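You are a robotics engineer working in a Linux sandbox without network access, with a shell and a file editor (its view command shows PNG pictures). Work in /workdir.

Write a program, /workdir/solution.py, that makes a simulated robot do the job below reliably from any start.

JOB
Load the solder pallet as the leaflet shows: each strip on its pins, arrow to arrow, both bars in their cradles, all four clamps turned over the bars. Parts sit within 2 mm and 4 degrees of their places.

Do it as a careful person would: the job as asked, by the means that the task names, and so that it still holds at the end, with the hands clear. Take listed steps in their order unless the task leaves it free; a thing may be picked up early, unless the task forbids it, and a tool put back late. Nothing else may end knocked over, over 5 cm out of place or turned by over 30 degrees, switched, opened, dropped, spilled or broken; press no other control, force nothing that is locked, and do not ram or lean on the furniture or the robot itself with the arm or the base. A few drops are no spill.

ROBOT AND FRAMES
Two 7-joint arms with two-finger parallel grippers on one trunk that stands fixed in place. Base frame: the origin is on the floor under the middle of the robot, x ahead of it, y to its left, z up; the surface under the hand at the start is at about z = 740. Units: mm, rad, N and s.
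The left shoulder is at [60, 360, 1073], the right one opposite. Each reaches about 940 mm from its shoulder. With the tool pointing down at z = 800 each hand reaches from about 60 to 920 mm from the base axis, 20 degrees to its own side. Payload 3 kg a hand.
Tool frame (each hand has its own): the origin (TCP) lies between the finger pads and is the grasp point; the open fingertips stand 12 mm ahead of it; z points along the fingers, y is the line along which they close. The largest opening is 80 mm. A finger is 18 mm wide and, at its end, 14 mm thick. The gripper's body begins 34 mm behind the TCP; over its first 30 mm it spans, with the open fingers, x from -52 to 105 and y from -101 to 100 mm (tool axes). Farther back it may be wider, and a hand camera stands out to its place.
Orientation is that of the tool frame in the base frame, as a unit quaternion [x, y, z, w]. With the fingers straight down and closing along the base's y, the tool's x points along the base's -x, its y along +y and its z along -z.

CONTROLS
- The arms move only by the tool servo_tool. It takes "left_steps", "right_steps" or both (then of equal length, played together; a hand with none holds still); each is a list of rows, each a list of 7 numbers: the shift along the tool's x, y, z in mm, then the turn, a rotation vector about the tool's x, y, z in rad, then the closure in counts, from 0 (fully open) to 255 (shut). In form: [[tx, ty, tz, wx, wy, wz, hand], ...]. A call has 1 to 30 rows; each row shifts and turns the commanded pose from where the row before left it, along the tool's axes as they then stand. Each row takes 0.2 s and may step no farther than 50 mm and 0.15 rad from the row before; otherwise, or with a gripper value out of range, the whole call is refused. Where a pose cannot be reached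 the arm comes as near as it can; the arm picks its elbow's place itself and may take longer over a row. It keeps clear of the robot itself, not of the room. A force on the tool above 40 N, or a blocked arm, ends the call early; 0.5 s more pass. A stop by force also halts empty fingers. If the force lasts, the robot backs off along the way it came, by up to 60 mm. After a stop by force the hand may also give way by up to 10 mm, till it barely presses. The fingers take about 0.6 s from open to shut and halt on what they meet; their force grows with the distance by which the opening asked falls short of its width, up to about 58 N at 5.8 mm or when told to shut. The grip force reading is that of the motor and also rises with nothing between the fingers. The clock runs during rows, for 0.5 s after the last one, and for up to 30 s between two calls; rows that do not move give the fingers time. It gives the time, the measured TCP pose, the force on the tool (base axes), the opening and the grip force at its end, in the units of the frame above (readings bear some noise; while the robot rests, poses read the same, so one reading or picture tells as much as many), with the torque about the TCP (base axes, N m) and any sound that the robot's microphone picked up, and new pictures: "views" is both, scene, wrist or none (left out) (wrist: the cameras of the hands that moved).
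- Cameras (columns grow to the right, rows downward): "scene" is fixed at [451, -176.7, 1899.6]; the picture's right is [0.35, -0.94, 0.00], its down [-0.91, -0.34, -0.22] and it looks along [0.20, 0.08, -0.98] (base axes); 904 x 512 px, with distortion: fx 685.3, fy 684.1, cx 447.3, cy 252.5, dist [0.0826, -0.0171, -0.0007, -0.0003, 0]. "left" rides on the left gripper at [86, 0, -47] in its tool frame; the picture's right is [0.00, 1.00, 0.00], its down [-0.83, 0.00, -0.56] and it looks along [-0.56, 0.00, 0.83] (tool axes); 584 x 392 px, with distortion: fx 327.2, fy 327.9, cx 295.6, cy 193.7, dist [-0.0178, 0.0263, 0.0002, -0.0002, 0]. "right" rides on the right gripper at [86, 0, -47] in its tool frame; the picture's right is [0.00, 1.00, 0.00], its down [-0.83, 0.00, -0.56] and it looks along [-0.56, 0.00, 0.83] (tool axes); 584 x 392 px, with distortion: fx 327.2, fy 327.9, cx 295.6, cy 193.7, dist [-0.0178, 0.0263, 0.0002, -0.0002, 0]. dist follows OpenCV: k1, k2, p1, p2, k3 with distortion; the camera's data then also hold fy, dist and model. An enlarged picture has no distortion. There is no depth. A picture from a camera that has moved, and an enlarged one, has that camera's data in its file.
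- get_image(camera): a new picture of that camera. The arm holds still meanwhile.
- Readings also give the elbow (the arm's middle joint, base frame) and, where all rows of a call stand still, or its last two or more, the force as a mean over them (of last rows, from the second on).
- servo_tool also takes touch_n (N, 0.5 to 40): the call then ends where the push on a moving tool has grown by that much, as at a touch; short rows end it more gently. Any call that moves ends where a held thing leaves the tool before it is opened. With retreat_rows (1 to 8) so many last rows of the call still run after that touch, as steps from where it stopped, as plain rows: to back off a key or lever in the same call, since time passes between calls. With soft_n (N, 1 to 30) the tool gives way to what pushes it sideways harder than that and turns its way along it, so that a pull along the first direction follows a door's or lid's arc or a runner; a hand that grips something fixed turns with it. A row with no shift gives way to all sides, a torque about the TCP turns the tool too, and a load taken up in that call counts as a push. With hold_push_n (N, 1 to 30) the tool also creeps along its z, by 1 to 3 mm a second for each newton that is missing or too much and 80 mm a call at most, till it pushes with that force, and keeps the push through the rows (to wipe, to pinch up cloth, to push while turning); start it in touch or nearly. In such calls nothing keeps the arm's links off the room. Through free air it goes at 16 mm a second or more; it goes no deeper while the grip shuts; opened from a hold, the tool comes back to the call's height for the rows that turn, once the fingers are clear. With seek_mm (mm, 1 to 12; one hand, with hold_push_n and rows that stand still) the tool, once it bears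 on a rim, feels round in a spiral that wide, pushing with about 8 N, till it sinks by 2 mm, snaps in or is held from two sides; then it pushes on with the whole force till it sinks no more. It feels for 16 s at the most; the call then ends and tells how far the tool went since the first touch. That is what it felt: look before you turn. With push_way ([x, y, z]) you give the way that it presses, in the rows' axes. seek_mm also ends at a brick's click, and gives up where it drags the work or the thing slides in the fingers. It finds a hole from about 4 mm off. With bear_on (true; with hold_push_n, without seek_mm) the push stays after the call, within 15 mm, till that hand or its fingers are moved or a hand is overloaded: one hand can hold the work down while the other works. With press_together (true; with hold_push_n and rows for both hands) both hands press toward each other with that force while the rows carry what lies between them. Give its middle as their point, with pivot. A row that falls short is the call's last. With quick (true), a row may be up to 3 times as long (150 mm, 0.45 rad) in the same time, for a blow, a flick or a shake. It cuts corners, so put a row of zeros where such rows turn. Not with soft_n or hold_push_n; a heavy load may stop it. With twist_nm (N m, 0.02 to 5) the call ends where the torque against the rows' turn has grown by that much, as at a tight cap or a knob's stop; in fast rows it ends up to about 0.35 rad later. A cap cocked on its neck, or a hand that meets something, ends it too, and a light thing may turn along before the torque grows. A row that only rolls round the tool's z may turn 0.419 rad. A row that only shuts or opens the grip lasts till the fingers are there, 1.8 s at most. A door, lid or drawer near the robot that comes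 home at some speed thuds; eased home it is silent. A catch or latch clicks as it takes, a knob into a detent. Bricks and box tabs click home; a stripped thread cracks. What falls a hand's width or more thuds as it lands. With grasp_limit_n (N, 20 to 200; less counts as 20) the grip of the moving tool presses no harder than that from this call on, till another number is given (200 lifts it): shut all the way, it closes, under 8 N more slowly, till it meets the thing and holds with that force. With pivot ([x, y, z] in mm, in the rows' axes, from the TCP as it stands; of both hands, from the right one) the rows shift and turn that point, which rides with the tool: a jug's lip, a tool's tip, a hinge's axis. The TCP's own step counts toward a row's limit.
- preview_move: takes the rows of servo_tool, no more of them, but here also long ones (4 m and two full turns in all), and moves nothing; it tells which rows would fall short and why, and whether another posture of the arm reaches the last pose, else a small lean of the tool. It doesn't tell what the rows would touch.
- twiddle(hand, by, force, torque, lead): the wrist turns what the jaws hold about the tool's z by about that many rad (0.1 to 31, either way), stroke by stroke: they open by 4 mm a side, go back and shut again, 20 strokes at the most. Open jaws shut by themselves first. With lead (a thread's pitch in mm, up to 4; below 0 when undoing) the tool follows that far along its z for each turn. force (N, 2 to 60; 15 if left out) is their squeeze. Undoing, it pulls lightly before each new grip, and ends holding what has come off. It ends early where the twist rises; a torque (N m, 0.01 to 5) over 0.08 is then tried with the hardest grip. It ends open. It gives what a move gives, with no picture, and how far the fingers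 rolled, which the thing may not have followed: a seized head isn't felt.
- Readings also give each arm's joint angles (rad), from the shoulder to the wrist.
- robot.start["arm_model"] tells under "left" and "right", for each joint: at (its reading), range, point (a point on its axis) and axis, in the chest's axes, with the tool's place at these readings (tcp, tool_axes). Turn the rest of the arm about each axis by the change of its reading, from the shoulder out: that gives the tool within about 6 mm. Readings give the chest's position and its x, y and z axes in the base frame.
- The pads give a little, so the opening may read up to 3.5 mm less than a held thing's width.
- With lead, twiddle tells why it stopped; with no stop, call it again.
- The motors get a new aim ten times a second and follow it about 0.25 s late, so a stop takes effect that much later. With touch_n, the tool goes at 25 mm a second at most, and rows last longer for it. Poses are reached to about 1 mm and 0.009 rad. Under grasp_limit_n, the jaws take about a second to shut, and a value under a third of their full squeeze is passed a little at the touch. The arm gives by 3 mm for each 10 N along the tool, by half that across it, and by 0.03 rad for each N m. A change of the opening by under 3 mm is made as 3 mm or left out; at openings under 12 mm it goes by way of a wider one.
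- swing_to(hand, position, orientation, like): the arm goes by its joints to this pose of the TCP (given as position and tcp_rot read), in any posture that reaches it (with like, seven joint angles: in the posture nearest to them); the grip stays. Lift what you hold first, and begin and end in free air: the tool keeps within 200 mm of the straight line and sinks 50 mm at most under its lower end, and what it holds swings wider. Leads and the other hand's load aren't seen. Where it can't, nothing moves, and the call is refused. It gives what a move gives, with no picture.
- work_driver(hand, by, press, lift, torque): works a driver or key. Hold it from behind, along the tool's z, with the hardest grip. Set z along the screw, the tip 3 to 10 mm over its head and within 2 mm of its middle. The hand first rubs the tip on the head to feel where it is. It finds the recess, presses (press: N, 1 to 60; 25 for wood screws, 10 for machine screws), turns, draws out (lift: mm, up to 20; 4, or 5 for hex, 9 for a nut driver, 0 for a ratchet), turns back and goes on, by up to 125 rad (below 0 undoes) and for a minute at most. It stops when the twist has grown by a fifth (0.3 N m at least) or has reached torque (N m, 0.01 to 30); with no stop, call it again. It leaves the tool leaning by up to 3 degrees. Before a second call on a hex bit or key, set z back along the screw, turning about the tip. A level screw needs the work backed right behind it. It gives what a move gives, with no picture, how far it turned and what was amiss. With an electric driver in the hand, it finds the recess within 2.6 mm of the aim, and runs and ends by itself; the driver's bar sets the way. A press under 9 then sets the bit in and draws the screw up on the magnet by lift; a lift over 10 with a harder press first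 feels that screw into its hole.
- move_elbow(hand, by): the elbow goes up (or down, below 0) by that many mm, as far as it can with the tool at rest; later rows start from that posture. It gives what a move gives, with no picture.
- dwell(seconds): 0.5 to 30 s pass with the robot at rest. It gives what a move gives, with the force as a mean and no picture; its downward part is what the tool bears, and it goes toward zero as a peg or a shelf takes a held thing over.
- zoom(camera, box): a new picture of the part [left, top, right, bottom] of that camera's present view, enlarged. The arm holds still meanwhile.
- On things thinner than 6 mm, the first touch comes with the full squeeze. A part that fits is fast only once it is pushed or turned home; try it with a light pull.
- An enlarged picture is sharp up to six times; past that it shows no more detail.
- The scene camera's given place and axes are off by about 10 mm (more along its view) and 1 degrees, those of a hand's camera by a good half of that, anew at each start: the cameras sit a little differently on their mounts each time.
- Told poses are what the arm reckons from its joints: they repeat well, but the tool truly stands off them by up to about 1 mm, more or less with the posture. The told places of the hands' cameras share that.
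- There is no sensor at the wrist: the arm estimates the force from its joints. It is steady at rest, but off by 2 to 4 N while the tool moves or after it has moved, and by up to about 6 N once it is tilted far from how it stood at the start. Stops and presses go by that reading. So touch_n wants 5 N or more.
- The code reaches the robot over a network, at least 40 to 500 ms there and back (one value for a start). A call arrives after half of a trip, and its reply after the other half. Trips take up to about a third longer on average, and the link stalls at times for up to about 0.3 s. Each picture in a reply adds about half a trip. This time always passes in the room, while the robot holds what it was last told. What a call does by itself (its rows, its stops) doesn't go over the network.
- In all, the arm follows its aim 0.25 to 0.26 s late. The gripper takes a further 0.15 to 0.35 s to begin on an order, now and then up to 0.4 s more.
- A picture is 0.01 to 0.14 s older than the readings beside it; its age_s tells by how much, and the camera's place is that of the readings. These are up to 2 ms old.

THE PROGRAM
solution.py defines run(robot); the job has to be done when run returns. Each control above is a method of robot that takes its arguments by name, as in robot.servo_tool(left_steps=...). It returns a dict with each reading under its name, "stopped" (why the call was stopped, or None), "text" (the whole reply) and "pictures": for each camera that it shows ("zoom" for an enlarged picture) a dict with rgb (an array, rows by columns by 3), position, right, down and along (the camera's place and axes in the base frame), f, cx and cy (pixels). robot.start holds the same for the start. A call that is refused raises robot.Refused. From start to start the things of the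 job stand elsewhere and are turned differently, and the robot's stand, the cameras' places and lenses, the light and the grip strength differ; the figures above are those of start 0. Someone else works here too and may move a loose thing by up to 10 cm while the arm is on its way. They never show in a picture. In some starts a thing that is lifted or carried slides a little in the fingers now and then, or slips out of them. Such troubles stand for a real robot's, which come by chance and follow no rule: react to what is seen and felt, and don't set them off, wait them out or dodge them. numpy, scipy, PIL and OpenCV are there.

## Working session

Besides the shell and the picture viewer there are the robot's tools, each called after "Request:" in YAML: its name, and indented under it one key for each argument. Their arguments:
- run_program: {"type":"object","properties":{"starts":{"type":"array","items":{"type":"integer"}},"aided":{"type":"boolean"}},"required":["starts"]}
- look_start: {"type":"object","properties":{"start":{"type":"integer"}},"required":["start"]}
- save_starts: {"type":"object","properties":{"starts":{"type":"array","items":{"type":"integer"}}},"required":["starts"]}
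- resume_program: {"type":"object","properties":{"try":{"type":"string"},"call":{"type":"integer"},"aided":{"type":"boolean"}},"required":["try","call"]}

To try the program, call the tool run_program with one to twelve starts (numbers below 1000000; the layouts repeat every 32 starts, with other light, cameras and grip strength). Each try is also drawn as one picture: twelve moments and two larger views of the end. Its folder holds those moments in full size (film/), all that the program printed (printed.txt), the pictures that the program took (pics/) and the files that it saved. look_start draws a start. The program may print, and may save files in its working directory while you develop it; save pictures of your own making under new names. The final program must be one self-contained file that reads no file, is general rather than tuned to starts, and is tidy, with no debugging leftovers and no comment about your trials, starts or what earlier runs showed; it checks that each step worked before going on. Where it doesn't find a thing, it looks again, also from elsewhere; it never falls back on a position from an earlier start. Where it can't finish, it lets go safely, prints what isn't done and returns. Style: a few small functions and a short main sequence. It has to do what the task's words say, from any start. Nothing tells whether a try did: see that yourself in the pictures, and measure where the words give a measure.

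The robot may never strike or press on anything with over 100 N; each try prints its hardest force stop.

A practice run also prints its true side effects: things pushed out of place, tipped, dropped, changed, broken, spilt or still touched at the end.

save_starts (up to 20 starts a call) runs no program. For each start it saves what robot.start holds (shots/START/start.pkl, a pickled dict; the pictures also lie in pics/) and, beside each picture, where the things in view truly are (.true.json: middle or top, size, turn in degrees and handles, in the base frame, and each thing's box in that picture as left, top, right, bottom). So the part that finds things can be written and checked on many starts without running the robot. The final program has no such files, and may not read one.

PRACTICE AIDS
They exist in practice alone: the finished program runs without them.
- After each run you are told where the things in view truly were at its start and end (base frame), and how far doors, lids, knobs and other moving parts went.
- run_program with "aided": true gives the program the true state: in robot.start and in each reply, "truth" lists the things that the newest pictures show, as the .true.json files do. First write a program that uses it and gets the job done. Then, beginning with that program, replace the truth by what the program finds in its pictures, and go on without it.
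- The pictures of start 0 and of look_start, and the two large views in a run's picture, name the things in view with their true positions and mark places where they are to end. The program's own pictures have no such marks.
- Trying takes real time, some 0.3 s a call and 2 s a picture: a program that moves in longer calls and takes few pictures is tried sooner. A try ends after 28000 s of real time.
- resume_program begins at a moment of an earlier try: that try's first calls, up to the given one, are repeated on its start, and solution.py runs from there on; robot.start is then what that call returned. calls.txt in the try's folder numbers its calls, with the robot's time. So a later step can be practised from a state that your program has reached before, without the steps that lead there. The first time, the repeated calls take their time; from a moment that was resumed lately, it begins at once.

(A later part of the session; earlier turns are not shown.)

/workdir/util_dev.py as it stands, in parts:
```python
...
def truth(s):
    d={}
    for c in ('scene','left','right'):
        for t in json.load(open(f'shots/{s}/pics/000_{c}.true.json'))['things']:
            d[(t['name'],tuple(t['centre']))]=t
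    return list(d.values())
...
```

```bash
cd /workdir && ls && cat build.sh && wc -l src/* && cat src/1_geometry.py src/2_models.py
```

```text
ba_dev.py
base_dev.py
build.sh
cal0.pkl
meas2_dev.py
meas_dev.py
mont.py
pics
runs
shots
showp.py
solution.py
src
start0
test_det.py
util_dev.py
#!/bin/bash
cd /workdir
if [ "$1" = final ]; then cat src/[1-8]_*.py > solution.py; else cat src/[1-9]_*.py > solution.py; fi
python3 -c "import ast;ast.parse(open('solution.py').read())" && wc -l solution.py
   54 src/1_geometry.py
  103 src/2_models.py
  228 src/3_vision.py
   94 src/4_arm.py
  213 src/5_bench.py
    7 src/8_main.py
   59 src/9_dev.py
  758 total
"""Load the solder pallet: blue strips, green strips, the two bars, then the four clamps.

Poses are 4 x 4 matrices in the base frame (mm). A thing's own frame has its origin under its
middle, level with its foot, and x along its length, towards its arrow where it has one.
"""
from dataclasses import dataclass, field
from itertools import product

import cv2
import numpy as np
from numpy.linalg import inv, norm
from scipy.optimize import least_squares
from scipy.spatial.transform import Rotation

TABLE = 740.0
DEG = np.pi / 180


# ---------------------------------------------------------------- frames

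def frame(x=0, y=0, z=0, rx=0, ry=0, rz=0):
    pose = np.eye(4)
    pose[:3, :3] = Rotation.from_rotvec([rx, ry, rz]).as_matrix()
    pose[:3, 3] = x, y, z
    return pose


def unframe(pose):
    return np.r_[pose[:3, 3], Rotation.from_matrix(pose[:3, :3]).as_rotvec()]


def apply(pose, points):
    return np.asarray(points, float) @ pose[:3, :3].T + pose[:3, 3]


def heading(pose):
    return np.arctan2(pose[1, 0], pose[0, 0])


def wrap(angle):
    return (angle + np.pi) % (2 * np.pi) - np.pi


def apart(one, other):
    return norm((one - other)[:2, 3])


def raised(pose, height):
    return frame(z=height) @ pose


DOWN = frame(ry=np.pi)
HALF_TURN = frame(rz=np.pi)


# ---------------------------------------------------------------- the things of the job

DARK, WHITE, YELLOW, BLUE, GREEN, RED = range(6)


@dataclass(eq=False)
class Model:
    """Edge rows: point, normal away from the shade, depth of the wall below, shade, fine or not."""
    name: str
    shade: int
    edges: np.ndarray
    boxes: list
    cutouts: list = field(default_factory=list)


@dataclass(eq=False)
class Part:
    model: Model
    pose: np.ndarray


def box(x, y, half_x, half_y, low, high):
    return np.array([[x - half_x, y - half_y, low], [x + half_x, y + half_y, high]], float)


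def corners(block):
    return np.array(list(product(*block.T)))


def underside(block, pitch):
    xs, ys = (np.linspace(low, high, int((high - low) / pitch) + 2) for low, high in block.T[:2])
    return np.array(list(product(xs, ys, block[:1, 2])))


def polygon(points, z, shade, step, wall=0, fine=False, hollow=False):
    points, rows = np.array(points, float), []
    for start, end in zip(points, np.roll(points, -1, 0)):
        length = norm(end - start)
        normal = np.array([end[1] - start[1], start[0] - end[0]]) / length * (-1 if hollow else 1)
        count = max(1, round(length / step))
        rows += [[*(start + (end - start) * (i + 0.5) / count), z, *normal, wall, shade, fine]
                 for i in range(count)]
    return rows


def rim(block, shade, step, **kind):
    (x0, y0, _), (x1, y1, z) = block
    return polygon([(x0, y0), (x1, y0), (x1, y1), (x0, y1)], z, shade, step, **kind)


def ring(x, y, z, radius):
    return [[x + radius * np.cos(a), y + radius * np.sin(a), z, np.cos(a), np.sin(a), 0, YELLOW, True]
            for a in np.arange(12) * 30 * DEG]


ROWS, COLUMNS = (60, -60), (58, 0, -58)
PLATE, CRADLE_FLOOR = 12.0, 19.0
HOLES = np.array([[-42, 0, 9.2], [42, -9, 9.2]])
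BOARD, SOCKETS = box(0, 0, 46, 17, 9.2, 10.5), box(0, 0, 35.5, 10.8, 10.5, 16)
BAR_FOOT, BAR_RIB = box(0, 0, 106, 6.8, 0, 4.6), box(0, 0, 75.2, 6.8, 4.6, 18.5)
WING = box(0, 0, 14, 3.5, 28, 46)
CLAMPS = [(x, side) for side in (-1, 1) for x in ROWS]
CLAMP_Y = 119


def pallet_model():
    plate = box(0, 0, 122, 138, 0, PLATE)
    edges, windows = rim(plate, DARK, 12, wall=PLATE), []
    for x, y in product(ROWS, COLUMNS):
        windows.append(box(x, y, 38, 27, 0, PLATE))
        edges += rim(windows[-1], DARK, 18, wall=PLATE, hollow=True)
        edges += polygon([(x + 47.5, y + 0.5), (x + 53.5, y + 6), (x + 47.5, y + 11.5)],
                         PLATE, WHITE, 3, fine=True)
        for dx, dy, _ in HOLES:
            edges += ring(x + dx, y + dy, PLATE, 3.5)
    wings = [box(x, side * CLAMP_Y, 14, 14, PLATE, WING[1, 2]) for x, side in CLAMPS]
    tongues = [box(x + 10, side * CLAMP_Y, 17, 6, PLATE, WING[0, 2]) for x, side in CLAMPS]
    cradles = [box(x, side * 99, 12, 11, PLATE, 24) for x, side in CLAMPS]
    return Model("pallet", DARK, np.array(edges), [plate] + wings + tongues + cradles, windows)


def strip_model(name, shade):
    edges = rim(BOARD, shade, 3, wall=1.3)
    for x, y in product((np.arange(10) - 4.5) * 7.3, (7.2, -7.2)):
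        edges += rim(box(x, y, 1.6, 2.25, 12, 16), WHITE, 3.5, fine=True, hollow=True)
    return Model(name, shade, np.array(edges), [BOARD, SOCKETS])


def bar_model():
    edges = rim(BAR_RIB, WHITE, 3) + [e for e in rim(BAR_FOOT, WHITE, 3) if abs(e[0]) > 78]
    return Model("bar", WHITE, np.array(edges), [BAR_FOOT, BAR_RIB])


PALLET, BAR = pallet_model(), bar_model()
BLUE_STRIP, GREEN_STRIP = strip_model("blue strip", BLUE), strip_model("green strip", GREEN)
CLAMP = Model("clamp", RED, np.array([e for e in rim(WING, RED, 1.5, wall=17) if abs(e[0]) < 12]), [WING])

# Where each part belongs, in the pallet's frame and in the leaflet's order.
SEATS = [Part(model, frame(x, y, PLATE - BOARD[0, 2]))
         for model, x in zip((BLUE_STRIP, GREEN_STRIP), ROWS) for y in COLUMNS]
SEATS += [Part(BAR, frame(x, 0, CRADLE_FLOOR, rz=90 * DEG)) for x in ROWS]
```

```bash
cd /workdir && cat src/3_vision.py
```

```text
# ---------------------------------------------------------------- seeing

class View:
    """A hand camera's picture, with the camera's corrected pose and white balance."""

    def __init__(self, picture, tool, width, mount, gains):
        self.lens, self.tool = picture, tool
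        self.told = np.eye(4)
        self.told[:3] = np.c_[picture["right"], picture["down"], picture["along"], picture["position"]]
        self.pose = self.told @ frame(*mount)
        self.rgb = cv2.GaussianBlur(picture["rgb"].astype(np.float32), (0, 0), 0.7) * np.float32(gains)
        red, green, blue = cv2.split(self.rgb)
        self.shades = [-(red + green) / 2, self.rgb.min(2), (red + green) / 2 - blue,
                       blue - red, green - red, red - green]
        self.open = np.ones_like(red)
        for side, block in product((1, -1), (box(0, 7.5, 11, 8.5, -9, 13), box(0, 16, 12, 17, -36, -5))):
            finger = self.pixels(apply(tool, (corners(block) + [0, width / 2, 0]) * [1, side, 1]))
            cv2.fillConvexPoly(self.open, cv2.convexHull(np.int32(finger)), 0)

    def pixels(self, points, pose=None):
        local = apply(inv(self.pose if pose is None else pose), points)
        depth = np.maximum(local[..., 2], 1)
        x, y = np.clip(local[..., 0] / depth, -2, 2), np.clip(local[..., 1] / depth, -2, 2)
        k1, k2, p1, p2 = self.lens["dist"][:4]
        r2 = x * x + y * y
        swell = 1 + k1 * r2 + k2 * r2 * r2
        x, y = (x * swell + 2 * p1 * x * y + p2 * (r2 + 2 * x * x),
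                y * swell + 2 * p2 * x * y + p1 * (r2 + 2 * y * y))
        return np.stack([self.lens["f"] * x + self.lens["cx"], self.lens["fy"] * y + self.lens["cy"]], -1)

    def sees(self, points, blockers=()):
        """Which points are in the picture and hidden by neither a finger nor a (pose, box)."""
        seen = sample(self.open, self.pixels(points)[None])[0] > 0.99
        for pose, block in blockers:
            start = apply(inv(pose), points)
            ray = apply(inv(pose), self.pose[:3, 3]) - start
            hits = (block[:, None] + [[[0.2]], [[-0.2]]] - start) / np.where(abs(ray) < 1e-9, 1e-9, ray)
            seen &= np.maximum(hits.min(0).max(1), 0) > hits.max(0).min(1)
        return seen


def sample(image, pixels):
    pixels = np.float32(pixels)
    return cv2.remap(image, pixels[..., 0], pixels[..., 1], cv2.INTER_LINEAR)


def match_edges(view, model, pose, span, blockers=()):
    """For each model edge in sight: its row, the best edge pixel within span, its normal, its step."""
    edges = model.edges[(model.edges[:, 7] == 0) | (span <= 4)].copy()
    facing = ((apply(inv(pose), view.pose[:3, 3]) - edges[:, :3])[:, :2] * edges[:, 3:5]).sum(1) > 0
    edges[:, 2] -= facing * edges[:, 5]
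    own = [(pose, block) for block in model.boxes[1:]]
    edges = edges[view.sees(apply(pose, edges[:, :3]), own + list(blockers))]
    if len(edges) < 8:
        return None
    outward = np.c_[edges[:, 3:5], np.zeros(len(edges))]
    here, out, along = (view.pixels(apply(pose, edges[:, :3] + step))
                        for step in (0, outward, np.cross(outward, [0, 0, 1])))
    normal = (along - here)[:, ::-1] * [1, -1]
    normal *= (np.sign((normal * (out - here)).sum(1)) / norm(normal, axis=1))[:, None]
    offsets = np.arange(-span - 1.5, span + 1.6, 0.5)
    line = here[:, None] + offsets[:, None] * normal[:, None]
    profile = np.choose(edges[:, 6:7].astype(int), [sample(shade, line) for shade in view.shades])
    drop = (profile[:, :-4] - profile[:, 4:]) * (sample(view.open, line[:, :-4]) * sample(view.open, line[:, 4:]))
    offsets, rows = offsets[2:-2], np.arange(len(edges))
    best = (drop * (1 - 0.4 * (offsets / span) ** 2))[:, 1:-1].argmax(1) + 1
    before, peak, after = (drop[rows, best + i] for i in (-1, 0, 1))
    shift = np.clip((after - before) / np.maximum(4 * peak - 2 * before - 2 * after, 1e-3), -1, 1)
    return edges, here + (offsets[best] + shift / 2)[:, None] * normal, normal, peak


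def misses(view, matches, pose, camera=None):
    edges, found, normal, step = matches
    return ((view.pixels(apply(pose, edges[:, :3]), camera) - found) * normal).sum(1) * (step > 5)


FLAT = (1e3, 1e3, 1e-3, 1e-5, 1e-5, 10)
LEVEL = (1e3, 1e3, 0.5, 1e-3, 1e-3, 10)
LOOSE = (1e3, 1e3, 10, 0.05, 0.05, 10)
HELD = (20, 1, 5, 0.005, 0.2, 0.02)


def align(view, model, pose, give=FLAT, spans=(8, 5, 3, 2), blockers=()):
    """Fit the model's edges to the picture. give is how freely each of the six axes may change.

    Returns the pose, the share of the outline in sight that fits, and the last matches.
    """
    start, change = pose, np.zeros(6)
    for span in spans:
        matches = match_edges(view, model, pose, span, blockers)
        if matches is None:
            return pose, 0.0, None
        weight = np.where(matches[0][:, 7] > 0, 1, 0.5)

        def errors(change):
            miss = misses(view, matches, start @ frame(*change))
            return np.r_[weight * miss / np.sqrt(np.hypot(1, miss / (0.2 * span)) + abs(miss) / span), change / give]

        change = least_squares(errors, change, method="lm", x_scale=(1, 1, 1, 0.02, 0.02, 0.02), xtol=1e-4).x
        pose = start @ frame(*change)
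    fits = (abs(misses(view, matches, pose)) < 1.2) & (matches[3] > 5)
    outline = matches[0][:, 7] == 0
    return pose, fits[outline].sum() / max(outline.sum(), 20), tuple(m[fits] for m in matches)


def level_grid(xs, ys, z):
    return np.stack(np.broadcast_arrays(xs[:, None], ys, z), -1)


def top_view(view, points):
    """The picture's colours at a level grid of points, and which of them it shows."""
    pixels, ray = view.pixels(points), view.pose[:3, 3] - points
    steep = norm(ray[..., :2], axis=2) < 1.7 * ray[..., 2]
    return sample(view.rgb, pixels), steep & (sample(view.open, pixels) > 0.99)


def table_like(rgb, table):
    tint = np.log((rgb + 3) / table)
    return (np.ptp(tint, axis=-1) < 0.15) & (tint[..., 1] > -1)


def table_colour(view, table):
    """The table's colour as bright as this picture shows it."""
    bare = view.rgb[table_like(view.rgb, table)]
    return np.median(bare, 0) if len(bare) > 5000 else table


def likeness(rgb, shade, table):
    """From 0 to 1, how much each pixel looks like a thing of this shade rather than the table."""
    red, green, blue = np.moveaxis(rgb + 3, -1, 0)
    light = (red + green) / (table[0] + table[1])
    if shade == DARK:
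        return np.clip((0.75 - light) / 0.2, 0, 1)
    if shade == WHITE:
        warmth = np.log((red + green) / (2 * blue)) / np.log((table[0] + table[1]) / (2 * table[2]))
        return np.clip((0.8 - abs(warmth)) / 0.35, 0, 1) * np.clip((light - 0.5) / 0.15, 0, 1)
    excess = blue - (red + green) / 2 if shade == BLUE else green - np.maximum(red, blue)
    level = 0.16 if shade == BLUE else 0.06
    mask = np.float32(np.clip(excess / table.mean() / level - 0.5, 0, 1))
    return cv2.morphologyEx(mask, cv2.MORPH_CLOSE, cv2.getStructuringElement(cv2.MORPH_ELLIPSE, (7, 7)))


def candidates(view, model, table, middle, radius, count):
    """Rough poses on the table where the model's outline matches the colours of the top view."""
    block, pitch = model.boxes[0], 4 if model is PALLET else 2
    reach = pitch * int((norm(block[1, :2]) + 12) / pitch)
    z = TABLE + (12 if model is BAR else block[1, 2])
    steps = np.arange(-radius - reach, radius + reach + 0.1, pitch)
    points = level_grid(middle[0] + steps, middle[1] + steps, z)
    rgb, valid = top_view(view, points)
    look = np.float32((2 * likeness(rgb, model.shade, table) - 1) * valid)
    steps = np.arange(-reach, reach + 0.1, pitch)
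    grid = level_grid(steps, steps, 0)
    angles, scores = np.arange(0, 180, 4 if model is BAR else 6) * DEG, []
    for angle in angles:
        local = apply(frame(rz=-angle), grid)[..., :2]

        def within(area, margin=0):
            return ((local > area[0, :2] - margin) & (local < area[1, :2] + margin)).all(-1)

        inside = within(block) & ~np.any([within(c) for c in model.cutouts], axis=0)
        around = within(block, 12) & ~inside & (within(block) | ~within(block, 4))
        stencil = np.float32(inside / inside.sum() - around / around.sum()) / 2
        scores.append(cv2.matchTemplate(look, stencil, cv2.TM_CCORR))
    best, turn, edge = np.max(scores, 0), np.argmax(scores, 0), reach // pitch
    poses = []
    while len(poses) < count and best.max() > 0.3:
        row, column = np.unravel_index(best.argmax(), best.shape)
        poses.append(frame(*points[row + edge, column + edge, :2], TABLE, rz=angles[turn[row, column]]))
        taken = cv2.boxPoints(((float(column), float(row)), (3.2 * block[1, 1] / pitch + 6, 3 * block[1, 0] / pitch),
                               -angles[turn[row, column]] / DEG))
        cv2.fillConvexPoly(best, np.int32(taken), 0)
    return poses


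def arrow_lead(view, model, pose):
    """Above 0 if a strip's white arrow is at the pose's +x end, below 0 if it is at the other."""
    patch = np.array([(x, y, BOARD[1, 2]) for x in (39.5, 40.5, 41.5) for y in (4.5, 6, 7.5)])
    votes = []
    for end, sign in ((pose, 1), (pose @ HALF_TURN, -1)):
        arrow, bare = apply(end, patch), apply(end, patch * [1, 0, 1] + [1.5, 13.5, 0])
        seen = view.sees(arrow, [(end, SOCKETS)]) & view.sees(bare, [(end, SOCKETS)])
        if seen.sum() >= 3:
            white, plain = (sample(view.shades[WHITE], view.pixels(p[seen])[None]).mean() for p in (arrow, bare))
            votes.append(sign * ((white - plain) / (white + plain) - 0.06))
    return sum(votes)


def evidence(fit):
    """The summed contrast of the edges that fit."""
    return 0 if fit[2] is None else fit[2][3].sum()


def find_pallet(view, middle, radius, blockers=()):
    """The pallet's best fit anywhere near middle, with height and tilt left loose, or None."""
    table = np.percentile(view.rgb.reshape(-1, 3), 70, axis=0)
    fits = [align(view, PALLET, rough @ turn, LOOSE, (10, 6, 3, 2), blockers)
            for rough in candidates(view, PALLET, table, middle, radius, 2) for turn in (np.eye(4), HALF_TURN)]
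    fits = [fit for fit in fits if fit[1] > 0.4 and fit[2][0][:, 7].sum() >= 25]
    return max(fits, key=lambda fit: fit[2][3] @ fit[2][0][:, 7], default=None)


def find_parts(view, model, table, middle, radius, z, blockers=()):
    """(evidence, pose) of each part of this kind that lies on the table near middle."""
    found, table = [], table_colour(view, table)
    for rough in candidates(view, model, table, middle, radius, 5):
        scale = view.lens["f"] / norm(rough[:3, 3] - view.pose[:3, 3])
        pose, share, matches = align(view, model, raised(rough, z - TABLE), FLAT, (max(8 * scale, 6), 5, 3, 2), blockers)
        if share > 0.6 and (matches[0][:, 7] == 0).sum() > 0.3 * (model.edges[:, 7] == 0).sum():
            if model is not BAR and arrow_lead(view, model, pose) < 0:
                pose = pose @ HALF_TURN
            found.append((share * (matches[0][:, 7] == 0).sum() * scale, pose))
    return found


def find_held(view, model, expected):
    """The pose of the part in the fingers, which may have slid or swung there, or None."""
    pivot = inv(expected) @ view.tool
    fits = []
    for slide, swing in product((0, -6, 6), (0, -8, 8, -16, 16)):
        start = view.tool @ frame(x=slide, ry=swing * DEG) @ inv(pivot)
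        fits.append(align(view, model, start, HELD, (20, 10, 4, 2)))
        if fits[0][1] > 0.85:
            break
    pose, share, _ = max(fits, key=evidence)
    return pose if share > 0.6 else None
```

```bash
cd /workdir && cat src/4_arm.py src/5_bench.py src/8_main.py src/9_dev.py
```

```text
# ---------------------------------------------------------------- one arm

UPPER_ARM, FOREARM, WRIST_OFFSET, WRIST_LENGTH = 326.6, 392.8, 88, 207
MAX_STRETCH, MAX_ROLL = 712, 150 * DEG
CAMERA = frame(86, 0, -47, ry=-34.2 * DEG)
# Points on the gripper's body and camera that come nearest to things, in the tool frame.
HAND = np.vstack([underside(box(0, 0, 33, 102, -34, 0), 14), underside(box(85, 0, 12, 16, -37, 0), 12),
                  corners(box(27, 0, 79, 16, -100, -55)), corners(box(0, 0, 33, 102, -100, -60))])


def fingers(opening):
    right = np.vstack([underside(box(0, 7.5, 9, 7.5, 12, 0), 8), underside(box(0, 20, 10, 6, -8, 0), 10)])
    right[:, 1] += opening / 2
    return np.vstack([right, right * [1, -1, 1]])


class Arm:
    """Moves one hand along straight lines. aim is the commanded pose, pose the measured one."""

    def __init__(self, robot, hand):
        self.robot, self.hand, self.side = robot, hand, 1 if hand == "left" else -1
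        self.shoulder = np.add(robot.start["chest position"], robot.start["arm_model"][hand]["point"][0])
        self.rest = frame(380, self.side * 430, 1050) @ DOWN
        self.mount, self.gains, self.table = np.zeros(6), np.ones(3), None
        self.read(robot.start)
        self.aim, self.opening = self.pose, 80

    def read(self, reply):
        turn = Rotation.from_quat(reply[self.hand + "_tcp_rot"]).as_rotvec()
        self.pose = frame(*reply[self.hand + "_position"], *turn)
        self.width, self.force = reply[self.hand + "_width"], np.array(reply[self.hand + "_force"])

    def look(self):
        picture = self.robot.get_image(camera=self.hand)["pictures"][self.hand]
        return View(picture, self.pose, self.width, self.mount, self.gains)

    def bearing(self, pose):
        return np.arctan2(pose[1, 3] - self.shoulder[1], pose[0, 3] - self.shoulder[0])

    def split(self, pose):
        """Place, lean and yaw of a tool pose; the yaw is the one within the last joint's range."""
        axis = np.cross([0, 0, -1], pose[:3, 2])
        lean = axis * np.arctan2(norm(axis), -pose[2, 2]) / max(norm(axis), 1e-9)
        middle = self.bearing(pose) - self.side * 45 * DEG
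        return np.r_[pose[:3, 3], lean[:2], middle + wrap(heading(frame(0, 0, 0, *-lean) @ pose @ DOWN) - middle)]

    def stretch(self, pose):
        """How far from the shoulder the wrist has to be."""
        reach = pose[:3, 3] - WRIST_LENGTH * pose[:3, 2] - self.shoulder
        along = reach @ pose[:3, 2]
        return np.hypot(np.sqrt(reach @ reach - along ** 2) - WRIST_OFFSET, along)

    def reaches(self, pose, slack=0):
        if not 260 < self.stretch(pose) < MAX_STRETCH + slack or self.side * pose[1, 3] < -260 - slack:
            return False
        return abs(self.split(pose)[5] - self.bearing(pose) + self.side * 45 * DEG) < MAX_ROLL + slack * DEG

    def path(self, stops, step):
        poses = [stops[0]]
        for start, end in zip(stops, stops[1:]):
            start, end = self.split(start), self.split(end)
            count = int(max(norm((end - start)[:3]) / step, norm((end - start)[3:]) / 0.12)) + 1
            poses += [frame(*q[:5]) @ frame(rz=q[5]) @ DOWN for q in np.linspace(start, end, count + 1)[1:]]
        return poses

    def move(self, *stops, step=45, opening=None, **options):
        """Go through the stops; False if the arm was stopped or ended far from the last one."""
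        self.opening = self.opening if opening is None else opening
        poses = self.path([self.aim, *stops, stops[-1]], step)
        rows = [[*map(float, unframe(inv(a) @ b)), 255 * (1 - self.opening / 80)] for a, b in zip(poses, poses[1:])]
        for first in range(0, len(rows), 30):
            reply = self.robot.servo_tool(**{self.hand + "_steps": rows[first:first + 30]}, **options)
            self.read(reply)
            if reply["stopped"]:
                break
        miss = unframe(inv(stops[-1]) @ self.pose)
        arrived = not reply["stopped"] and norm(miss[:3]) < 7 and norm(miss[3:]) < 5 * DEG
        self.aim = stops[-1] if arrived else self.pose
        return arrived

    def settle(self, goal, points, tolerance):
        """In free air, take up the arm's own error until these tool points are over their places."""
        for _ in range(5):
            miss = abs(apply(self.pose, points) - apply(goal, points))
            if norm(miss[:, :2], axis=1).max() < tolerance and miss[:, 2].mean() < 0.8:
                return
            self.aim = self.pose
            self.move(goal, step=10)

    def jaws(self, opening):
        self.opening = opening
        self.read(self.robot.servo_tool(**{self.hand + "_steps": [[0, 0, 0, 0, 0, 0, 255 * (1 - opening / 80)]]}))


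# ---------------------------------------------------------------- the bench and the way over it

CELL = 3
CELLS = level_grid(np.arange(150, 1300, CELL), np.arange(-1000, 800, CELL), TABLE)


class Unfinished(Exception):
    """The job cannot be carried on."""


def cell_of(points):
    index = np.rint((points[..., :2] - CELLS[0, 0, :2]) / CELL).astype(int)
    return np.clip(index, 0, np.array(CELLS.shape[:2]) - 1)


def lookup(layer, points):
    return layer[tuple(cell_of(points).T)]


def paint(layer, pose, block, margin):
    """Raise the layer to the box's top, over its footprint and a margin around it."""
    points = apply(pose, corners(block + [[-margin, -margin, 0], [margin, margin, 0]]))
    mask = cv2.fillConvexPoly(np.zeros(layer.shape, np.uint8), cv2.convexHull(np.int32(cell_of(points)[:, ::-1])), 1)
    np.maximum(layer, points[:, 2].max(), out=layer, where=mask > 0)


def clearance(heights, pose, points):
    points = apply(pose, points)
    return (points[:, 2] - lookup(heights, points)).min()


class Bench:
    """What is known of the table: the pallet's pose, the loose parts and the filled seats."""

    def __init__(self, robot):
        self.arms = [Arm(robot, "right"), Arm(robot, "left")]
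        self.pallet, self.loose, self.filled = None, [], []
        self.bare = np.zeros(CELLS.shape[:2], bool)
        self.backdrop = np.full(CELLS.shape[:2], TABLE)

    def loaded(self):
        return [(self.pallet @ seat.pose, block) for seat in self.filled for block in seat.model.boxes]

    def solids(self, without=None):
        loose = [(part.pose, block) for part in self.loose if part is not without for block in part.model.boxes]
        return loose + self.loaded() + [(self.pallet, block) for block in PALLET.boxes]

    def heights(self, without=None, margin=3):
        """The top of everything but one part, for each cell."""
        layer = self.backdrop.copy()
        for pose, block in self.solids(without) if self.pallet is not None else ():
            paint(layer, pose, block, margin)
        return layer


def travel(bench, arm, goal, load=np.zeros((0, 3)), opening=None):
    """Go up, over everything and down to the goal, after the other arm has made way."""
    for other in bench.arms:
        if other is not arm and goal is not arm.rest and apart(other.pose, other.rest) > 30:
            travel(bench, other, other.rest)
    heights, shape = bench.heights(), np.vstack([HAND, fingers(arm.width), load])

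    def above(pose, level, pull):
        inward = frame(rz=arm.bearing(pose))[:2, 0] * -min(pull, max(arm.stretch(pose) - 450, 0))
        return frame(*inward, max(TABLE + level - apply(pose, shape)[:, 2].min(), 0)) @ pose

    for level, pull in product((62, 120, 200), (0, 80, 160, 240)):
        stops = [above(arm.aim, level, 0), above(arm.aim, level, pull), above(goal, level, pull), above(goal, level, 0)]
        if all(arm.stretch(pose) < MAX_STRETCH + 5 and clearance(heights, pose, shape) > 5
               for pose in arm.path(stops, 30)[1:-1]):
            break
    return arm.move(*stops, goal, opening=opening, step=35 if len(load) else 45)


def vantage(bench, arm, target, height, turn=0, pitch=10):
    """A pose from which the camera faces the target from this height, near this turn and pitch."""
    heights = bench.heights()
    choices = product(range(-180, 181, 15), range(-35, 31, 5), (0, 60, 120))
    for t, p, back in sorted(choices, key=lambda c: abs(c[0] - turn) + 3 * abs(c[1] - pitch) + 2 * c[2]):
        bearing = frame(rz=arm.bearing(target))
        pose = bearing @ frame(rz=t * DEG) @ DOWN @ frame(ry=p * DEG)
        camera = pose @ CAMERA
        pose[:3, 3] = target[:3, 3] + camera[:3, 2] * height / camera[2, 2] - camera[:3, 3] - back * bearing[:3, 0]
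        if arm.reaches(pose, -8) and clearance(heights, pose, np.vstack([HAND, fingers(80)])) > 25:
            return pose
    return None


def look_at(bench, arm, target, height, turn=0, pitch=10):
    pose = vantage(bench, arm, target, height, turn, pitch)
    if pose is not None:
        travel(bench, arm, pose, opening=80)
    return arm.look()


def nearest_arm(bench, pose):
    return min(bench.arms, key=lambda arm: norm(pose[:2, 3] - arm.shoulder[:2]))


# ---------------------------------------------------------------- looking around

def level_pose(pose, z):
    return frame(pose[0, 3], pose[1, 3], z, rz=heading(pose))


def search_pallet(bench):
    """Look for the pallet where it was last seen, then all over the table."""
    places = [frame(x, y, TABLE) for x in (680, 520) for y in (-150, 200, -450)]
    for place in ([] if bench.pallet is None else [bench.pallet]) + places:
        view = look_at(bench, nearest_arm(bench, place), place, 380)
        fit = find_pallet(view, place[:2, 3], 320)
        if fit:
            bench.pallet = level_pose(fit[0], TABLE if bench.pallet is None else bench.pallet[2, 3])
            return view
    raise Unfinished("the pallet was not found")


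def track_pallet(bench, view, blockers=()):
    """The pallet's pose as this picture shows it, or None if it is not where it was."""
    pose, share, matches = align(view, PALLET, bench.pallet, LEVEL, (10, 6, 3, 2), bench.loaded() + list(blockers))
    if share < 0.45 or matches[0][:, 7].sum() < 8:
        return None
    bench.pallet = level_pose(pose, bench.pallet[2, 3])
    return pose


def calibrate(bench, arm):
    """Find the camera's true mount and white balance from several views of the empty pallet."""
    for _ in range(3):
        sights = []
        for height, turn, pitch in ((230, 0, 25), (200, 75 * arm.side, 10), (170, 0, -10),
                                    (200, -70 * arm.side, 10), (230, -150 * arm.side, 20), (170, -20 * arm.side, 10)):
            view = look_at(bench, arm, bench.pallet, height, turn, pitch)
            fit = find_pallet(view, bench.pallet[:2, 3], 140)
            if fit:
                sights.append((view, tuple(m[fit[2][0][:, 7] > 0] for m in fit[2]), fit[0]))
        sights = [sight for sight in sights if apart(sight[2], sights[-1][2]) < 30]
        if len(sights) >= 4 and fit_mount(bench, arm, sights) < 1.0:
            view = sights[0][0]
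            plate, table = (np.median(sample(view.rgb, view.pixels(apply(sights[0][2], [points])))[0], 0)
                            for points in ([(x, y, PLATE) for x in (-25, 0, 25) for y in (-120, -100, 100, 120)],
                                           [(x + dx, y, 0) for x in ROWS for dx in (-12, 0) for y in COLUMNS]))
            arm.gains = plate.mean() / plate
            arm.table = table * arm.gains
            return
        search_pallet(bench)
    raise Unfinished(f"the {arm.hand} camera could not be calibrated")


def fit_mount(bench, arm, sights):
    """Fit the mount and the pallet's pose to the views' marks; returns the error in pixels."""
    start = level_pose(sights[-1][2], bench.pallet[2, 3])
    give = np.array([10, 10, 15, 0.03, 0.03, 0.03, 1e3, 1e3, 0.5, 0.002, 0.002, 10])

    def errors(x):
        return np.concatenate([misses(view, marks, start @ frame(*x[6:]), view.told @ frame(*x[:6])) * 0.3
                               for view, marks, _ in sights] + [x / give])

    fit = least_squares(errors, np.zeros(12), x_scale=give.clip(0, 1))
    error = fit.fun[:-12].std() / 0.3
    if error < 1.0:
        pallet = start @ frame(*fit.x[6:])
        arm.mount, bench.pallet = fit.x[:6], level_pose(pallet, pallet[2, 3])
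    return error


def on_table(bench, pose):
    return level_pose(pose, bench.pallet[2, 3])


def loose_parts(bench, arm, view, model, middle, radius):
    found = find_parts(view, model, arm.table, middle, radius, bench.pallet[2, 3], bench.loaded())
    return [(score, pose) for score, pose in found
            if all(apart(pose, bench.pallet @ seat.pose) > 6 for seat in SEATS)]


def survey(bench):
    """Find the loose parts, the bare table and what stands behind the pallet."""
    wanted = [seat.model for seat in SEATS if seat not in bench.filled]
    sightings, seen = [], np.zeros_like(bench.bare)
    bench.bare = seen.copy()
    wide = [(0, y, 400) for y in (-350, -120, 120, 350)]
    close = [(x, y, 300) for y in (440, 240, 50, -50, -240, -440) for x in (-130, 130)]
    for count, (x, y, height) in enumerate(wide + close, 1):
        place = bench.pallet @ frame(x, y)
        arm = bench.arms[y > 0]
        view = look_at(bench, arm, place, height)
        rgb, valid = top_view(view, CELLS)
        seen |= valid
        bench.bare |= valid & table_like(rgb, table_colour(view, arm.table))
        sightings += [(score, Part(model, pose)) for model in set(wanted)
                      for score, pose in loose_parts(bench, arm, view, model, place[:2, 3], 380)]
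        bench.loose = []
        for _, part in sorted(sightings, key=lambda sighting: -sighting[0]):
            if all(apart(part.pose, other.pose) > 25 for other in bench.loose):
                bench.loose.append(part)
        if count >= len(wide):
            map_backdrop(bench, seen)
            if all(sum(part.model is model for part in bench.loose) >= wanted.count(model) for model in wanted):
                return


def map_backdrop(bench, seen):
    """Take whatever is behind the pallet, and neither table nor part, to rise like the leaflet."""
    known = np.zeros(seen.shape)
    for pose, block in bench.solids():
        paint(known, pose, block, 14)
    behind = CELLS[..., 0] > bench.pallet[0, 3] + 125
    standing = cv2.morphologyEx(np.uint8(seen & ~bench.bare & behind & (known == 0)), cv2.MORPH_OPEN, np.ones((9, 9)))
    depth = np.maximum.accumulate(cv2.dilate(standing, np.ones((1, 7))), 0).cumsum(0) * CELL
    bench.backdrop = TABLE + np.minimum(2.0 * depth, 280)


def run(robot):
    bench = Bench(robot)
    search_pallet(bench)
    for arm in bench.arms[::-1]:
        calibrate(bench, arm)
    survey(bench)

# ================= development logging
import pickle as _pk, time as _tm, traceback as _tb
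_LOG=open('log.txt','w'); _PICS=[]; _DEPTH=[0]; _ST={}
def _fmt(v):
    if isinstance(v,np.ndarray) and v.shape==(4,4):
        z=np.degrees(np.arccos(np.clip(abs(v[2,2]),0,1)))
        return '[%.1f %.1f %.1f h%.1f t%.1f]'%(*v[:3,3],np.degrees(heading(v if v[2,2]>0 else v@DOWN)),z)
    if isinstance(v,np.ndarray): return str(v.round(2).tolist()) if v.size<13 else ''
    if isinstance(v,Part): return v.model.name+_fmt(v.pose)
    if isinstance(v,Model): return v.name
    if isinstance(v,Arm): return v.hand
    if isinstance(v,(Bench,View)): return ''
    if isinstance(v,(list,tuple)): return '('+' '.join(_fmt(x) for x in v[:9])+')'
    if isinstance(v,float): return '%.2f'%v
    return str(v)
def _log(*a): _LOG.write('  '*_DEPTH[0]+' '.join(_fmt(x) for x in a)+'\n'); _LOG.flush()
def _trace(name,enter=True):
    if name not in globals(): return
    f=globals()[name]
    def g(*a,**k):
        if enter: _log('>'+name,*a)
        _DEPTH[0]+=1; t=_tm.process_time()
        try: r=f(*a,**k)
        finally: _DEPTH[0]-=1
        _log('<'+name,r,'%.1fs'%(_tm.process_time()-t)); return r
    globals()[name]=g
for _n in ('calibrate','survey','pick','seat_part','put_down','drag','close_clamp','load','search_pallet','inspect','recover','turn_over'): _trace(_n)
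for _n in ('fit_mount','track_pallet','find_held','plan_direct','plan_staging','plan_drag','clamp_angle','is_seated','spot','plan_turn'): _trace(_n,False)
_look=Arm.look
def _look2(self):
    v=_look(self); b=_ST.get('bench'); 
    _PICS.append(dict(pic=v.lens,tool=v.tool,width=self.width,mount=self.mount,gains=self.gains,table=self.table,hand=self.hand,pallet=b.pallet,filled=[SEATS.index(s) for s in b.filled],tag='/'.join(f.name for f in _tb.extract_stack()[:-1] if f.name not in('g','run','_run','<module>'))[-60:],truth=_ST.get('truth')))
    _log('pic',len(_PICS)-1); return v
Arm.look=_look2
_binit=Bench.__init__
def _binit2(self,robot): _ST['bench']=self; _binit(self,robot)
Bench.__init__=_binit2
class _Robot:
    def __init__(s,r): s.r=r; s.start=r.start; s.Refused=r.Refused; s.n=0; _ST['truth']=r.start.get('truth')
    def __getattr__(s,n):
        def f(**k):
            rep=getattr(s.r,n)(**k); s.n+=1
            if rep.get('truth'): _ST['truth']=rep['truth']
            if n!='get_image' and n!='preview_move':
                h='left' if 'left_steps' in k or k.get('hand')=='left' else 'right'
                a=[x for x in _ST['bench'].arms if x.hand==h][0]
                T=frame(*rep[h+'_position'],*Rotation.from_quat(rep[h+'_tcp_rot']).as_rotvec())
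                snd=[l for l in rep['text'].split('\n') if 'sound' in l or 'heard' in l]
                _log('.%d'%s.n,h[0],T,'w',rep[h+'_width'],'F',str(rep[h+'_force']),'j',str([round(x,1) for x in rep[h+'_joint angles']]),'t',rep['clock'],('STOP '+rep['stopped'][:110]) if rep['stopped'] else '',*snd)
            return rep
        return f
_run=run
def run(robot):
    try: _run(_Robot(robot))
    except Exception: _log(_tb.format_exc()); raise
    finally:
        b=_ST['bench']; _log('END',*b.loose)
        _pk.dump(dict(pics=_PICS,bare=b.bare,backdrop=b.backdrop,loose=[(p.model.name,p.pose) for p in b.loose],pallet=b.pallet,mount=[a.mount for a in b.arms]),open('pics.pkl','wb'))
```

```bash
cd /workdir && ls runs/008_start38 && for s in 38 52 49; do echo == $s; grep -v '^ *\.\|pic ' runs/008_start$s/log.txt | cut -c1-700; done; cat util_dev.py; cat mont.py
```

```text
calls.txt
film
film.png
log.txt
pics
pics.pkl
printed.txt
solution.py
== 38
>search_pallet 
<search_pallet  0.3s
>calibrate  left
  <fit_mount 0.30 0.0s
<calibrate None 1.9s
>calibrate  right
  <fit_mount 0.27 0.0s
<calibrate None 1.7s
>survey 
<survey None 4.5s
END bar[646.4 194.5 740.0 h35.2 t0.0] bar[819.9 -483.5 740.0 h174.6 t0.0] blue strip[608.8 -390.8 740.0 h55.9 t0.0] blue strip[761.6 -589.2 740.0 h69.0 t0.0] blue strip[826.7 222.9 740.0 h-21.2 t0.0] green strip[793.2 71.1 740.0 h30.1 t0.0] green strip[745.7 -393.5 740.0 h157.6 t0.0] bar[990.2 -299.3 740.0 h101.4 t0.0] green strip[902.9 108.5 740.0 h97.3 t0.0] bar[1091.2 -245.0 740.0 h7.8 t0.0]
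== 52
>search_pallet 
<search_pallet  0.3s
>calibrate  left
  <fit_mount 0.33 0.1s
<calibrate None 1.7s
>calibrate  right
  <fit_mount 0.31 0.0s
<calibrate None 1.7s
>survey 
<survey None 4.4s
END bar[615.0 -501.8 740.4 h140.5 t0.0] bar[831.7 15.4 740.4 h95.9 t0.0] green strip[583.4 98.9 740.4 h-19.3 t0.0] blue strip[501.2 -211.6 740.4 h92.4 t0.0] green strip[752.6 295.7 740.4 h71.3 t0.0] blue strip[744.0 65.4 740.4 h-9.0 t0.0] bar[868.3 -195.6 740.4 h88.8 t0.0] blue strip[739.4 -395.8 740.4 h89.2 t0.0] green strip[804.5 -421.2 740.4 h-74.9 t0.0]
== 49
>search_pallet 
<search_pallet  0.3s
>calibrate  left
  <fit_mount 0.41 0.1s
<calibrate None 1.8s
>calibrate  right
  <fit_mount 0.26 0.0s
<calibrate None 1.8s
>survey 
<survey None 4.0s
END bar[668.1 -611.7 740.5 h167.2 t0.0] bar[875.5 141.9 740.5 h163.8 t0.0] green strip[556.9 65.0 740.5 h130.1 t0.0] blue strip[704.9 214.9 740.5 h57.2 t0.0] bar[1004.8 -167.5 740.5 h8.1 t0.0] green strip[809.0 26.0 740.5 h153.6 t0.0] bar[889.5 -222.0 740.5 h79.1 t0.0] bar[1083.2 -160.7 740.5 h58.4 t0.0] green strip[745.9 -503.1 740.5 h22.3 t0.0] blue strip[740.3 -389.7 740.5 h30.4 t0.0] blue strip[926.5 -511.2 740.5 h54.7 t0.0]
import json,pickle,glob,numpy as np
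def truth(s):
    d={}
    for c in ('scene','left','right'):
        for t in json.load(open(f'shots/{s}/pics/000_{c}.true.json'))['things']:
            d[(t['name'],tuple(t['centre']))]=t
    return list(d.values())
def start(s): return pickle.load(open(f'shots/{s}/start.pkl','rb'))
import sys,cv2,numpy as np
out,cols,sc=sys.argv[1],int(sys.argv[2]),float(sys.argv[3])
ims=[cv2.imread(f) for f in sys.argv[4:]]
h,w=ims[0].shape[:2]
ims=[cv2.resize(i,(int(w*sc),int(h*sc)),interpolation=cv2.INTER_CUBIC if sc>1 else cv2.INTER_AREA) for i in ims]
for i,f in zip(ims,sys.argv[4:]): cv2.putText(i,f.split('/')[-1][:-4],(4,14),0,0.5,(0,255,255),1)
while len(ims)%cols: ims.append(ims[0]*0)
cv2.imwrite(out,np.vstack([np.hstack(ims[i:i+cols]) for i in range(0,len(ims),cols)]))
```

```bash
cd /workdir && python3 -c "
from util_dev import *
for s in (38,52,49):
    print('==',s)
    for t in truth(s%32):
        print(t['name'],t['centre'],t.get('turn') or t.get('yaw'), [k for k in t if k not in ('name','centre')] if t['name']=='xx' else '')
" | head -70; python3 -c "
from util_dev import *
print(truth(6)[0])"
```

```text
== 38
green socket strip [792.0, 70.0, 748.0] -61.0 
green socket strip [742.0, -393.0, 748.0] 67.0 
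green socket strip [904.0, 105.0, 748.0] 7.0 
blue socket strip [761.0, -589.0, 748.0] -21.0 
blue socket strip [828.0, 223.0, 748.0] -111.0 
blue socket strip [608.0, -391.0, 748.0] -34.0 
hold-down bar [646.0, 195.0, 749.0] 35.0 
hold-down bar [818.0, -484.0, 749.0] 174.0 
front right turn clamp [708.0, -289.0, 774.0] None 
front left turn clamp [708.0, -51.0, 774.0] None 
black solder pallet [765.0, -170.0, 752.0] -90.0 
back right turn clamp [828.0, -289.0, 774.0] None 
back left turn clamp [828.0, -51.0, 774.0] None 
== 52
green socket strip [752.0, 296.0, 748.0] -19.0 
green socket strip [804.0, -423.0, 748.0] -165.0 
green socket strip [583.0, 99.0, 748.0] -109.0 
blue socket strip [738.0, -391.0, 748.0] 179.0 
blue socket strip [740.0, 66.0, 748.0] -99.0 
blue socket strip [500.0, -212.0, 748.0] 3.0 
hold-down bar [831.0, 17.0, 749.0] -84.0 
hold-down bar [614.0, -501.0, 749.0] -39.0 
front right turn clamp [608.0, -239.0, 774.0] None 
back right turn clamp [728.0, -239.0, 774.0] None 
black solder pallet [665.0, -120.0, 752.0] -90.0 
front left turn clamp [608.0, -1.0, 774.0] None 
back left turn clamp [728.0, -1.0, 774.0] None 
leaflet [970.0, -90.0, 873.0] -91.0 
== 49
green socket strip [556.0, 65.0, 748.0] 40.0 
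green socket strip [749.0, -500.0, 748.0] 112.0 
green socket strip [806.0, 29.0, 748.0] 64.0 
blue socket strip [928.0, -506.0, 748.0] -35.0 
blue socket strip [703.0, 216.0, 748.0] -33.0 
blue socket strip [736.0, -390.0, 748.0] -59.0 
hold-down bar [875.0, 144.0, 749.0] 164.0 
hold-down bar [668.0, -611.0, 749.0] -12.0 
front right turn clamp [658.0, -289.0, 774.0] None 
black solder pallet [715.0, -170.0, 752.0] -90.0 
back right turn clamp [778.0, -289.0, 774.0] None 
front left turn clamp [658.0, -51.0, 774.0] None 
back left turn clamp [778.0, -51.0, 774.0] None 
{'name': 'green socket strip', 'centre': [792.0, 70.0, 748.0], 'size': [34.0, 92.0, 16.0], 'yaw': -61.0, 'tilt': 0, 'foot_top_z': [740.0, 756.0], 'box': [441, 206, 479, 256]}
```

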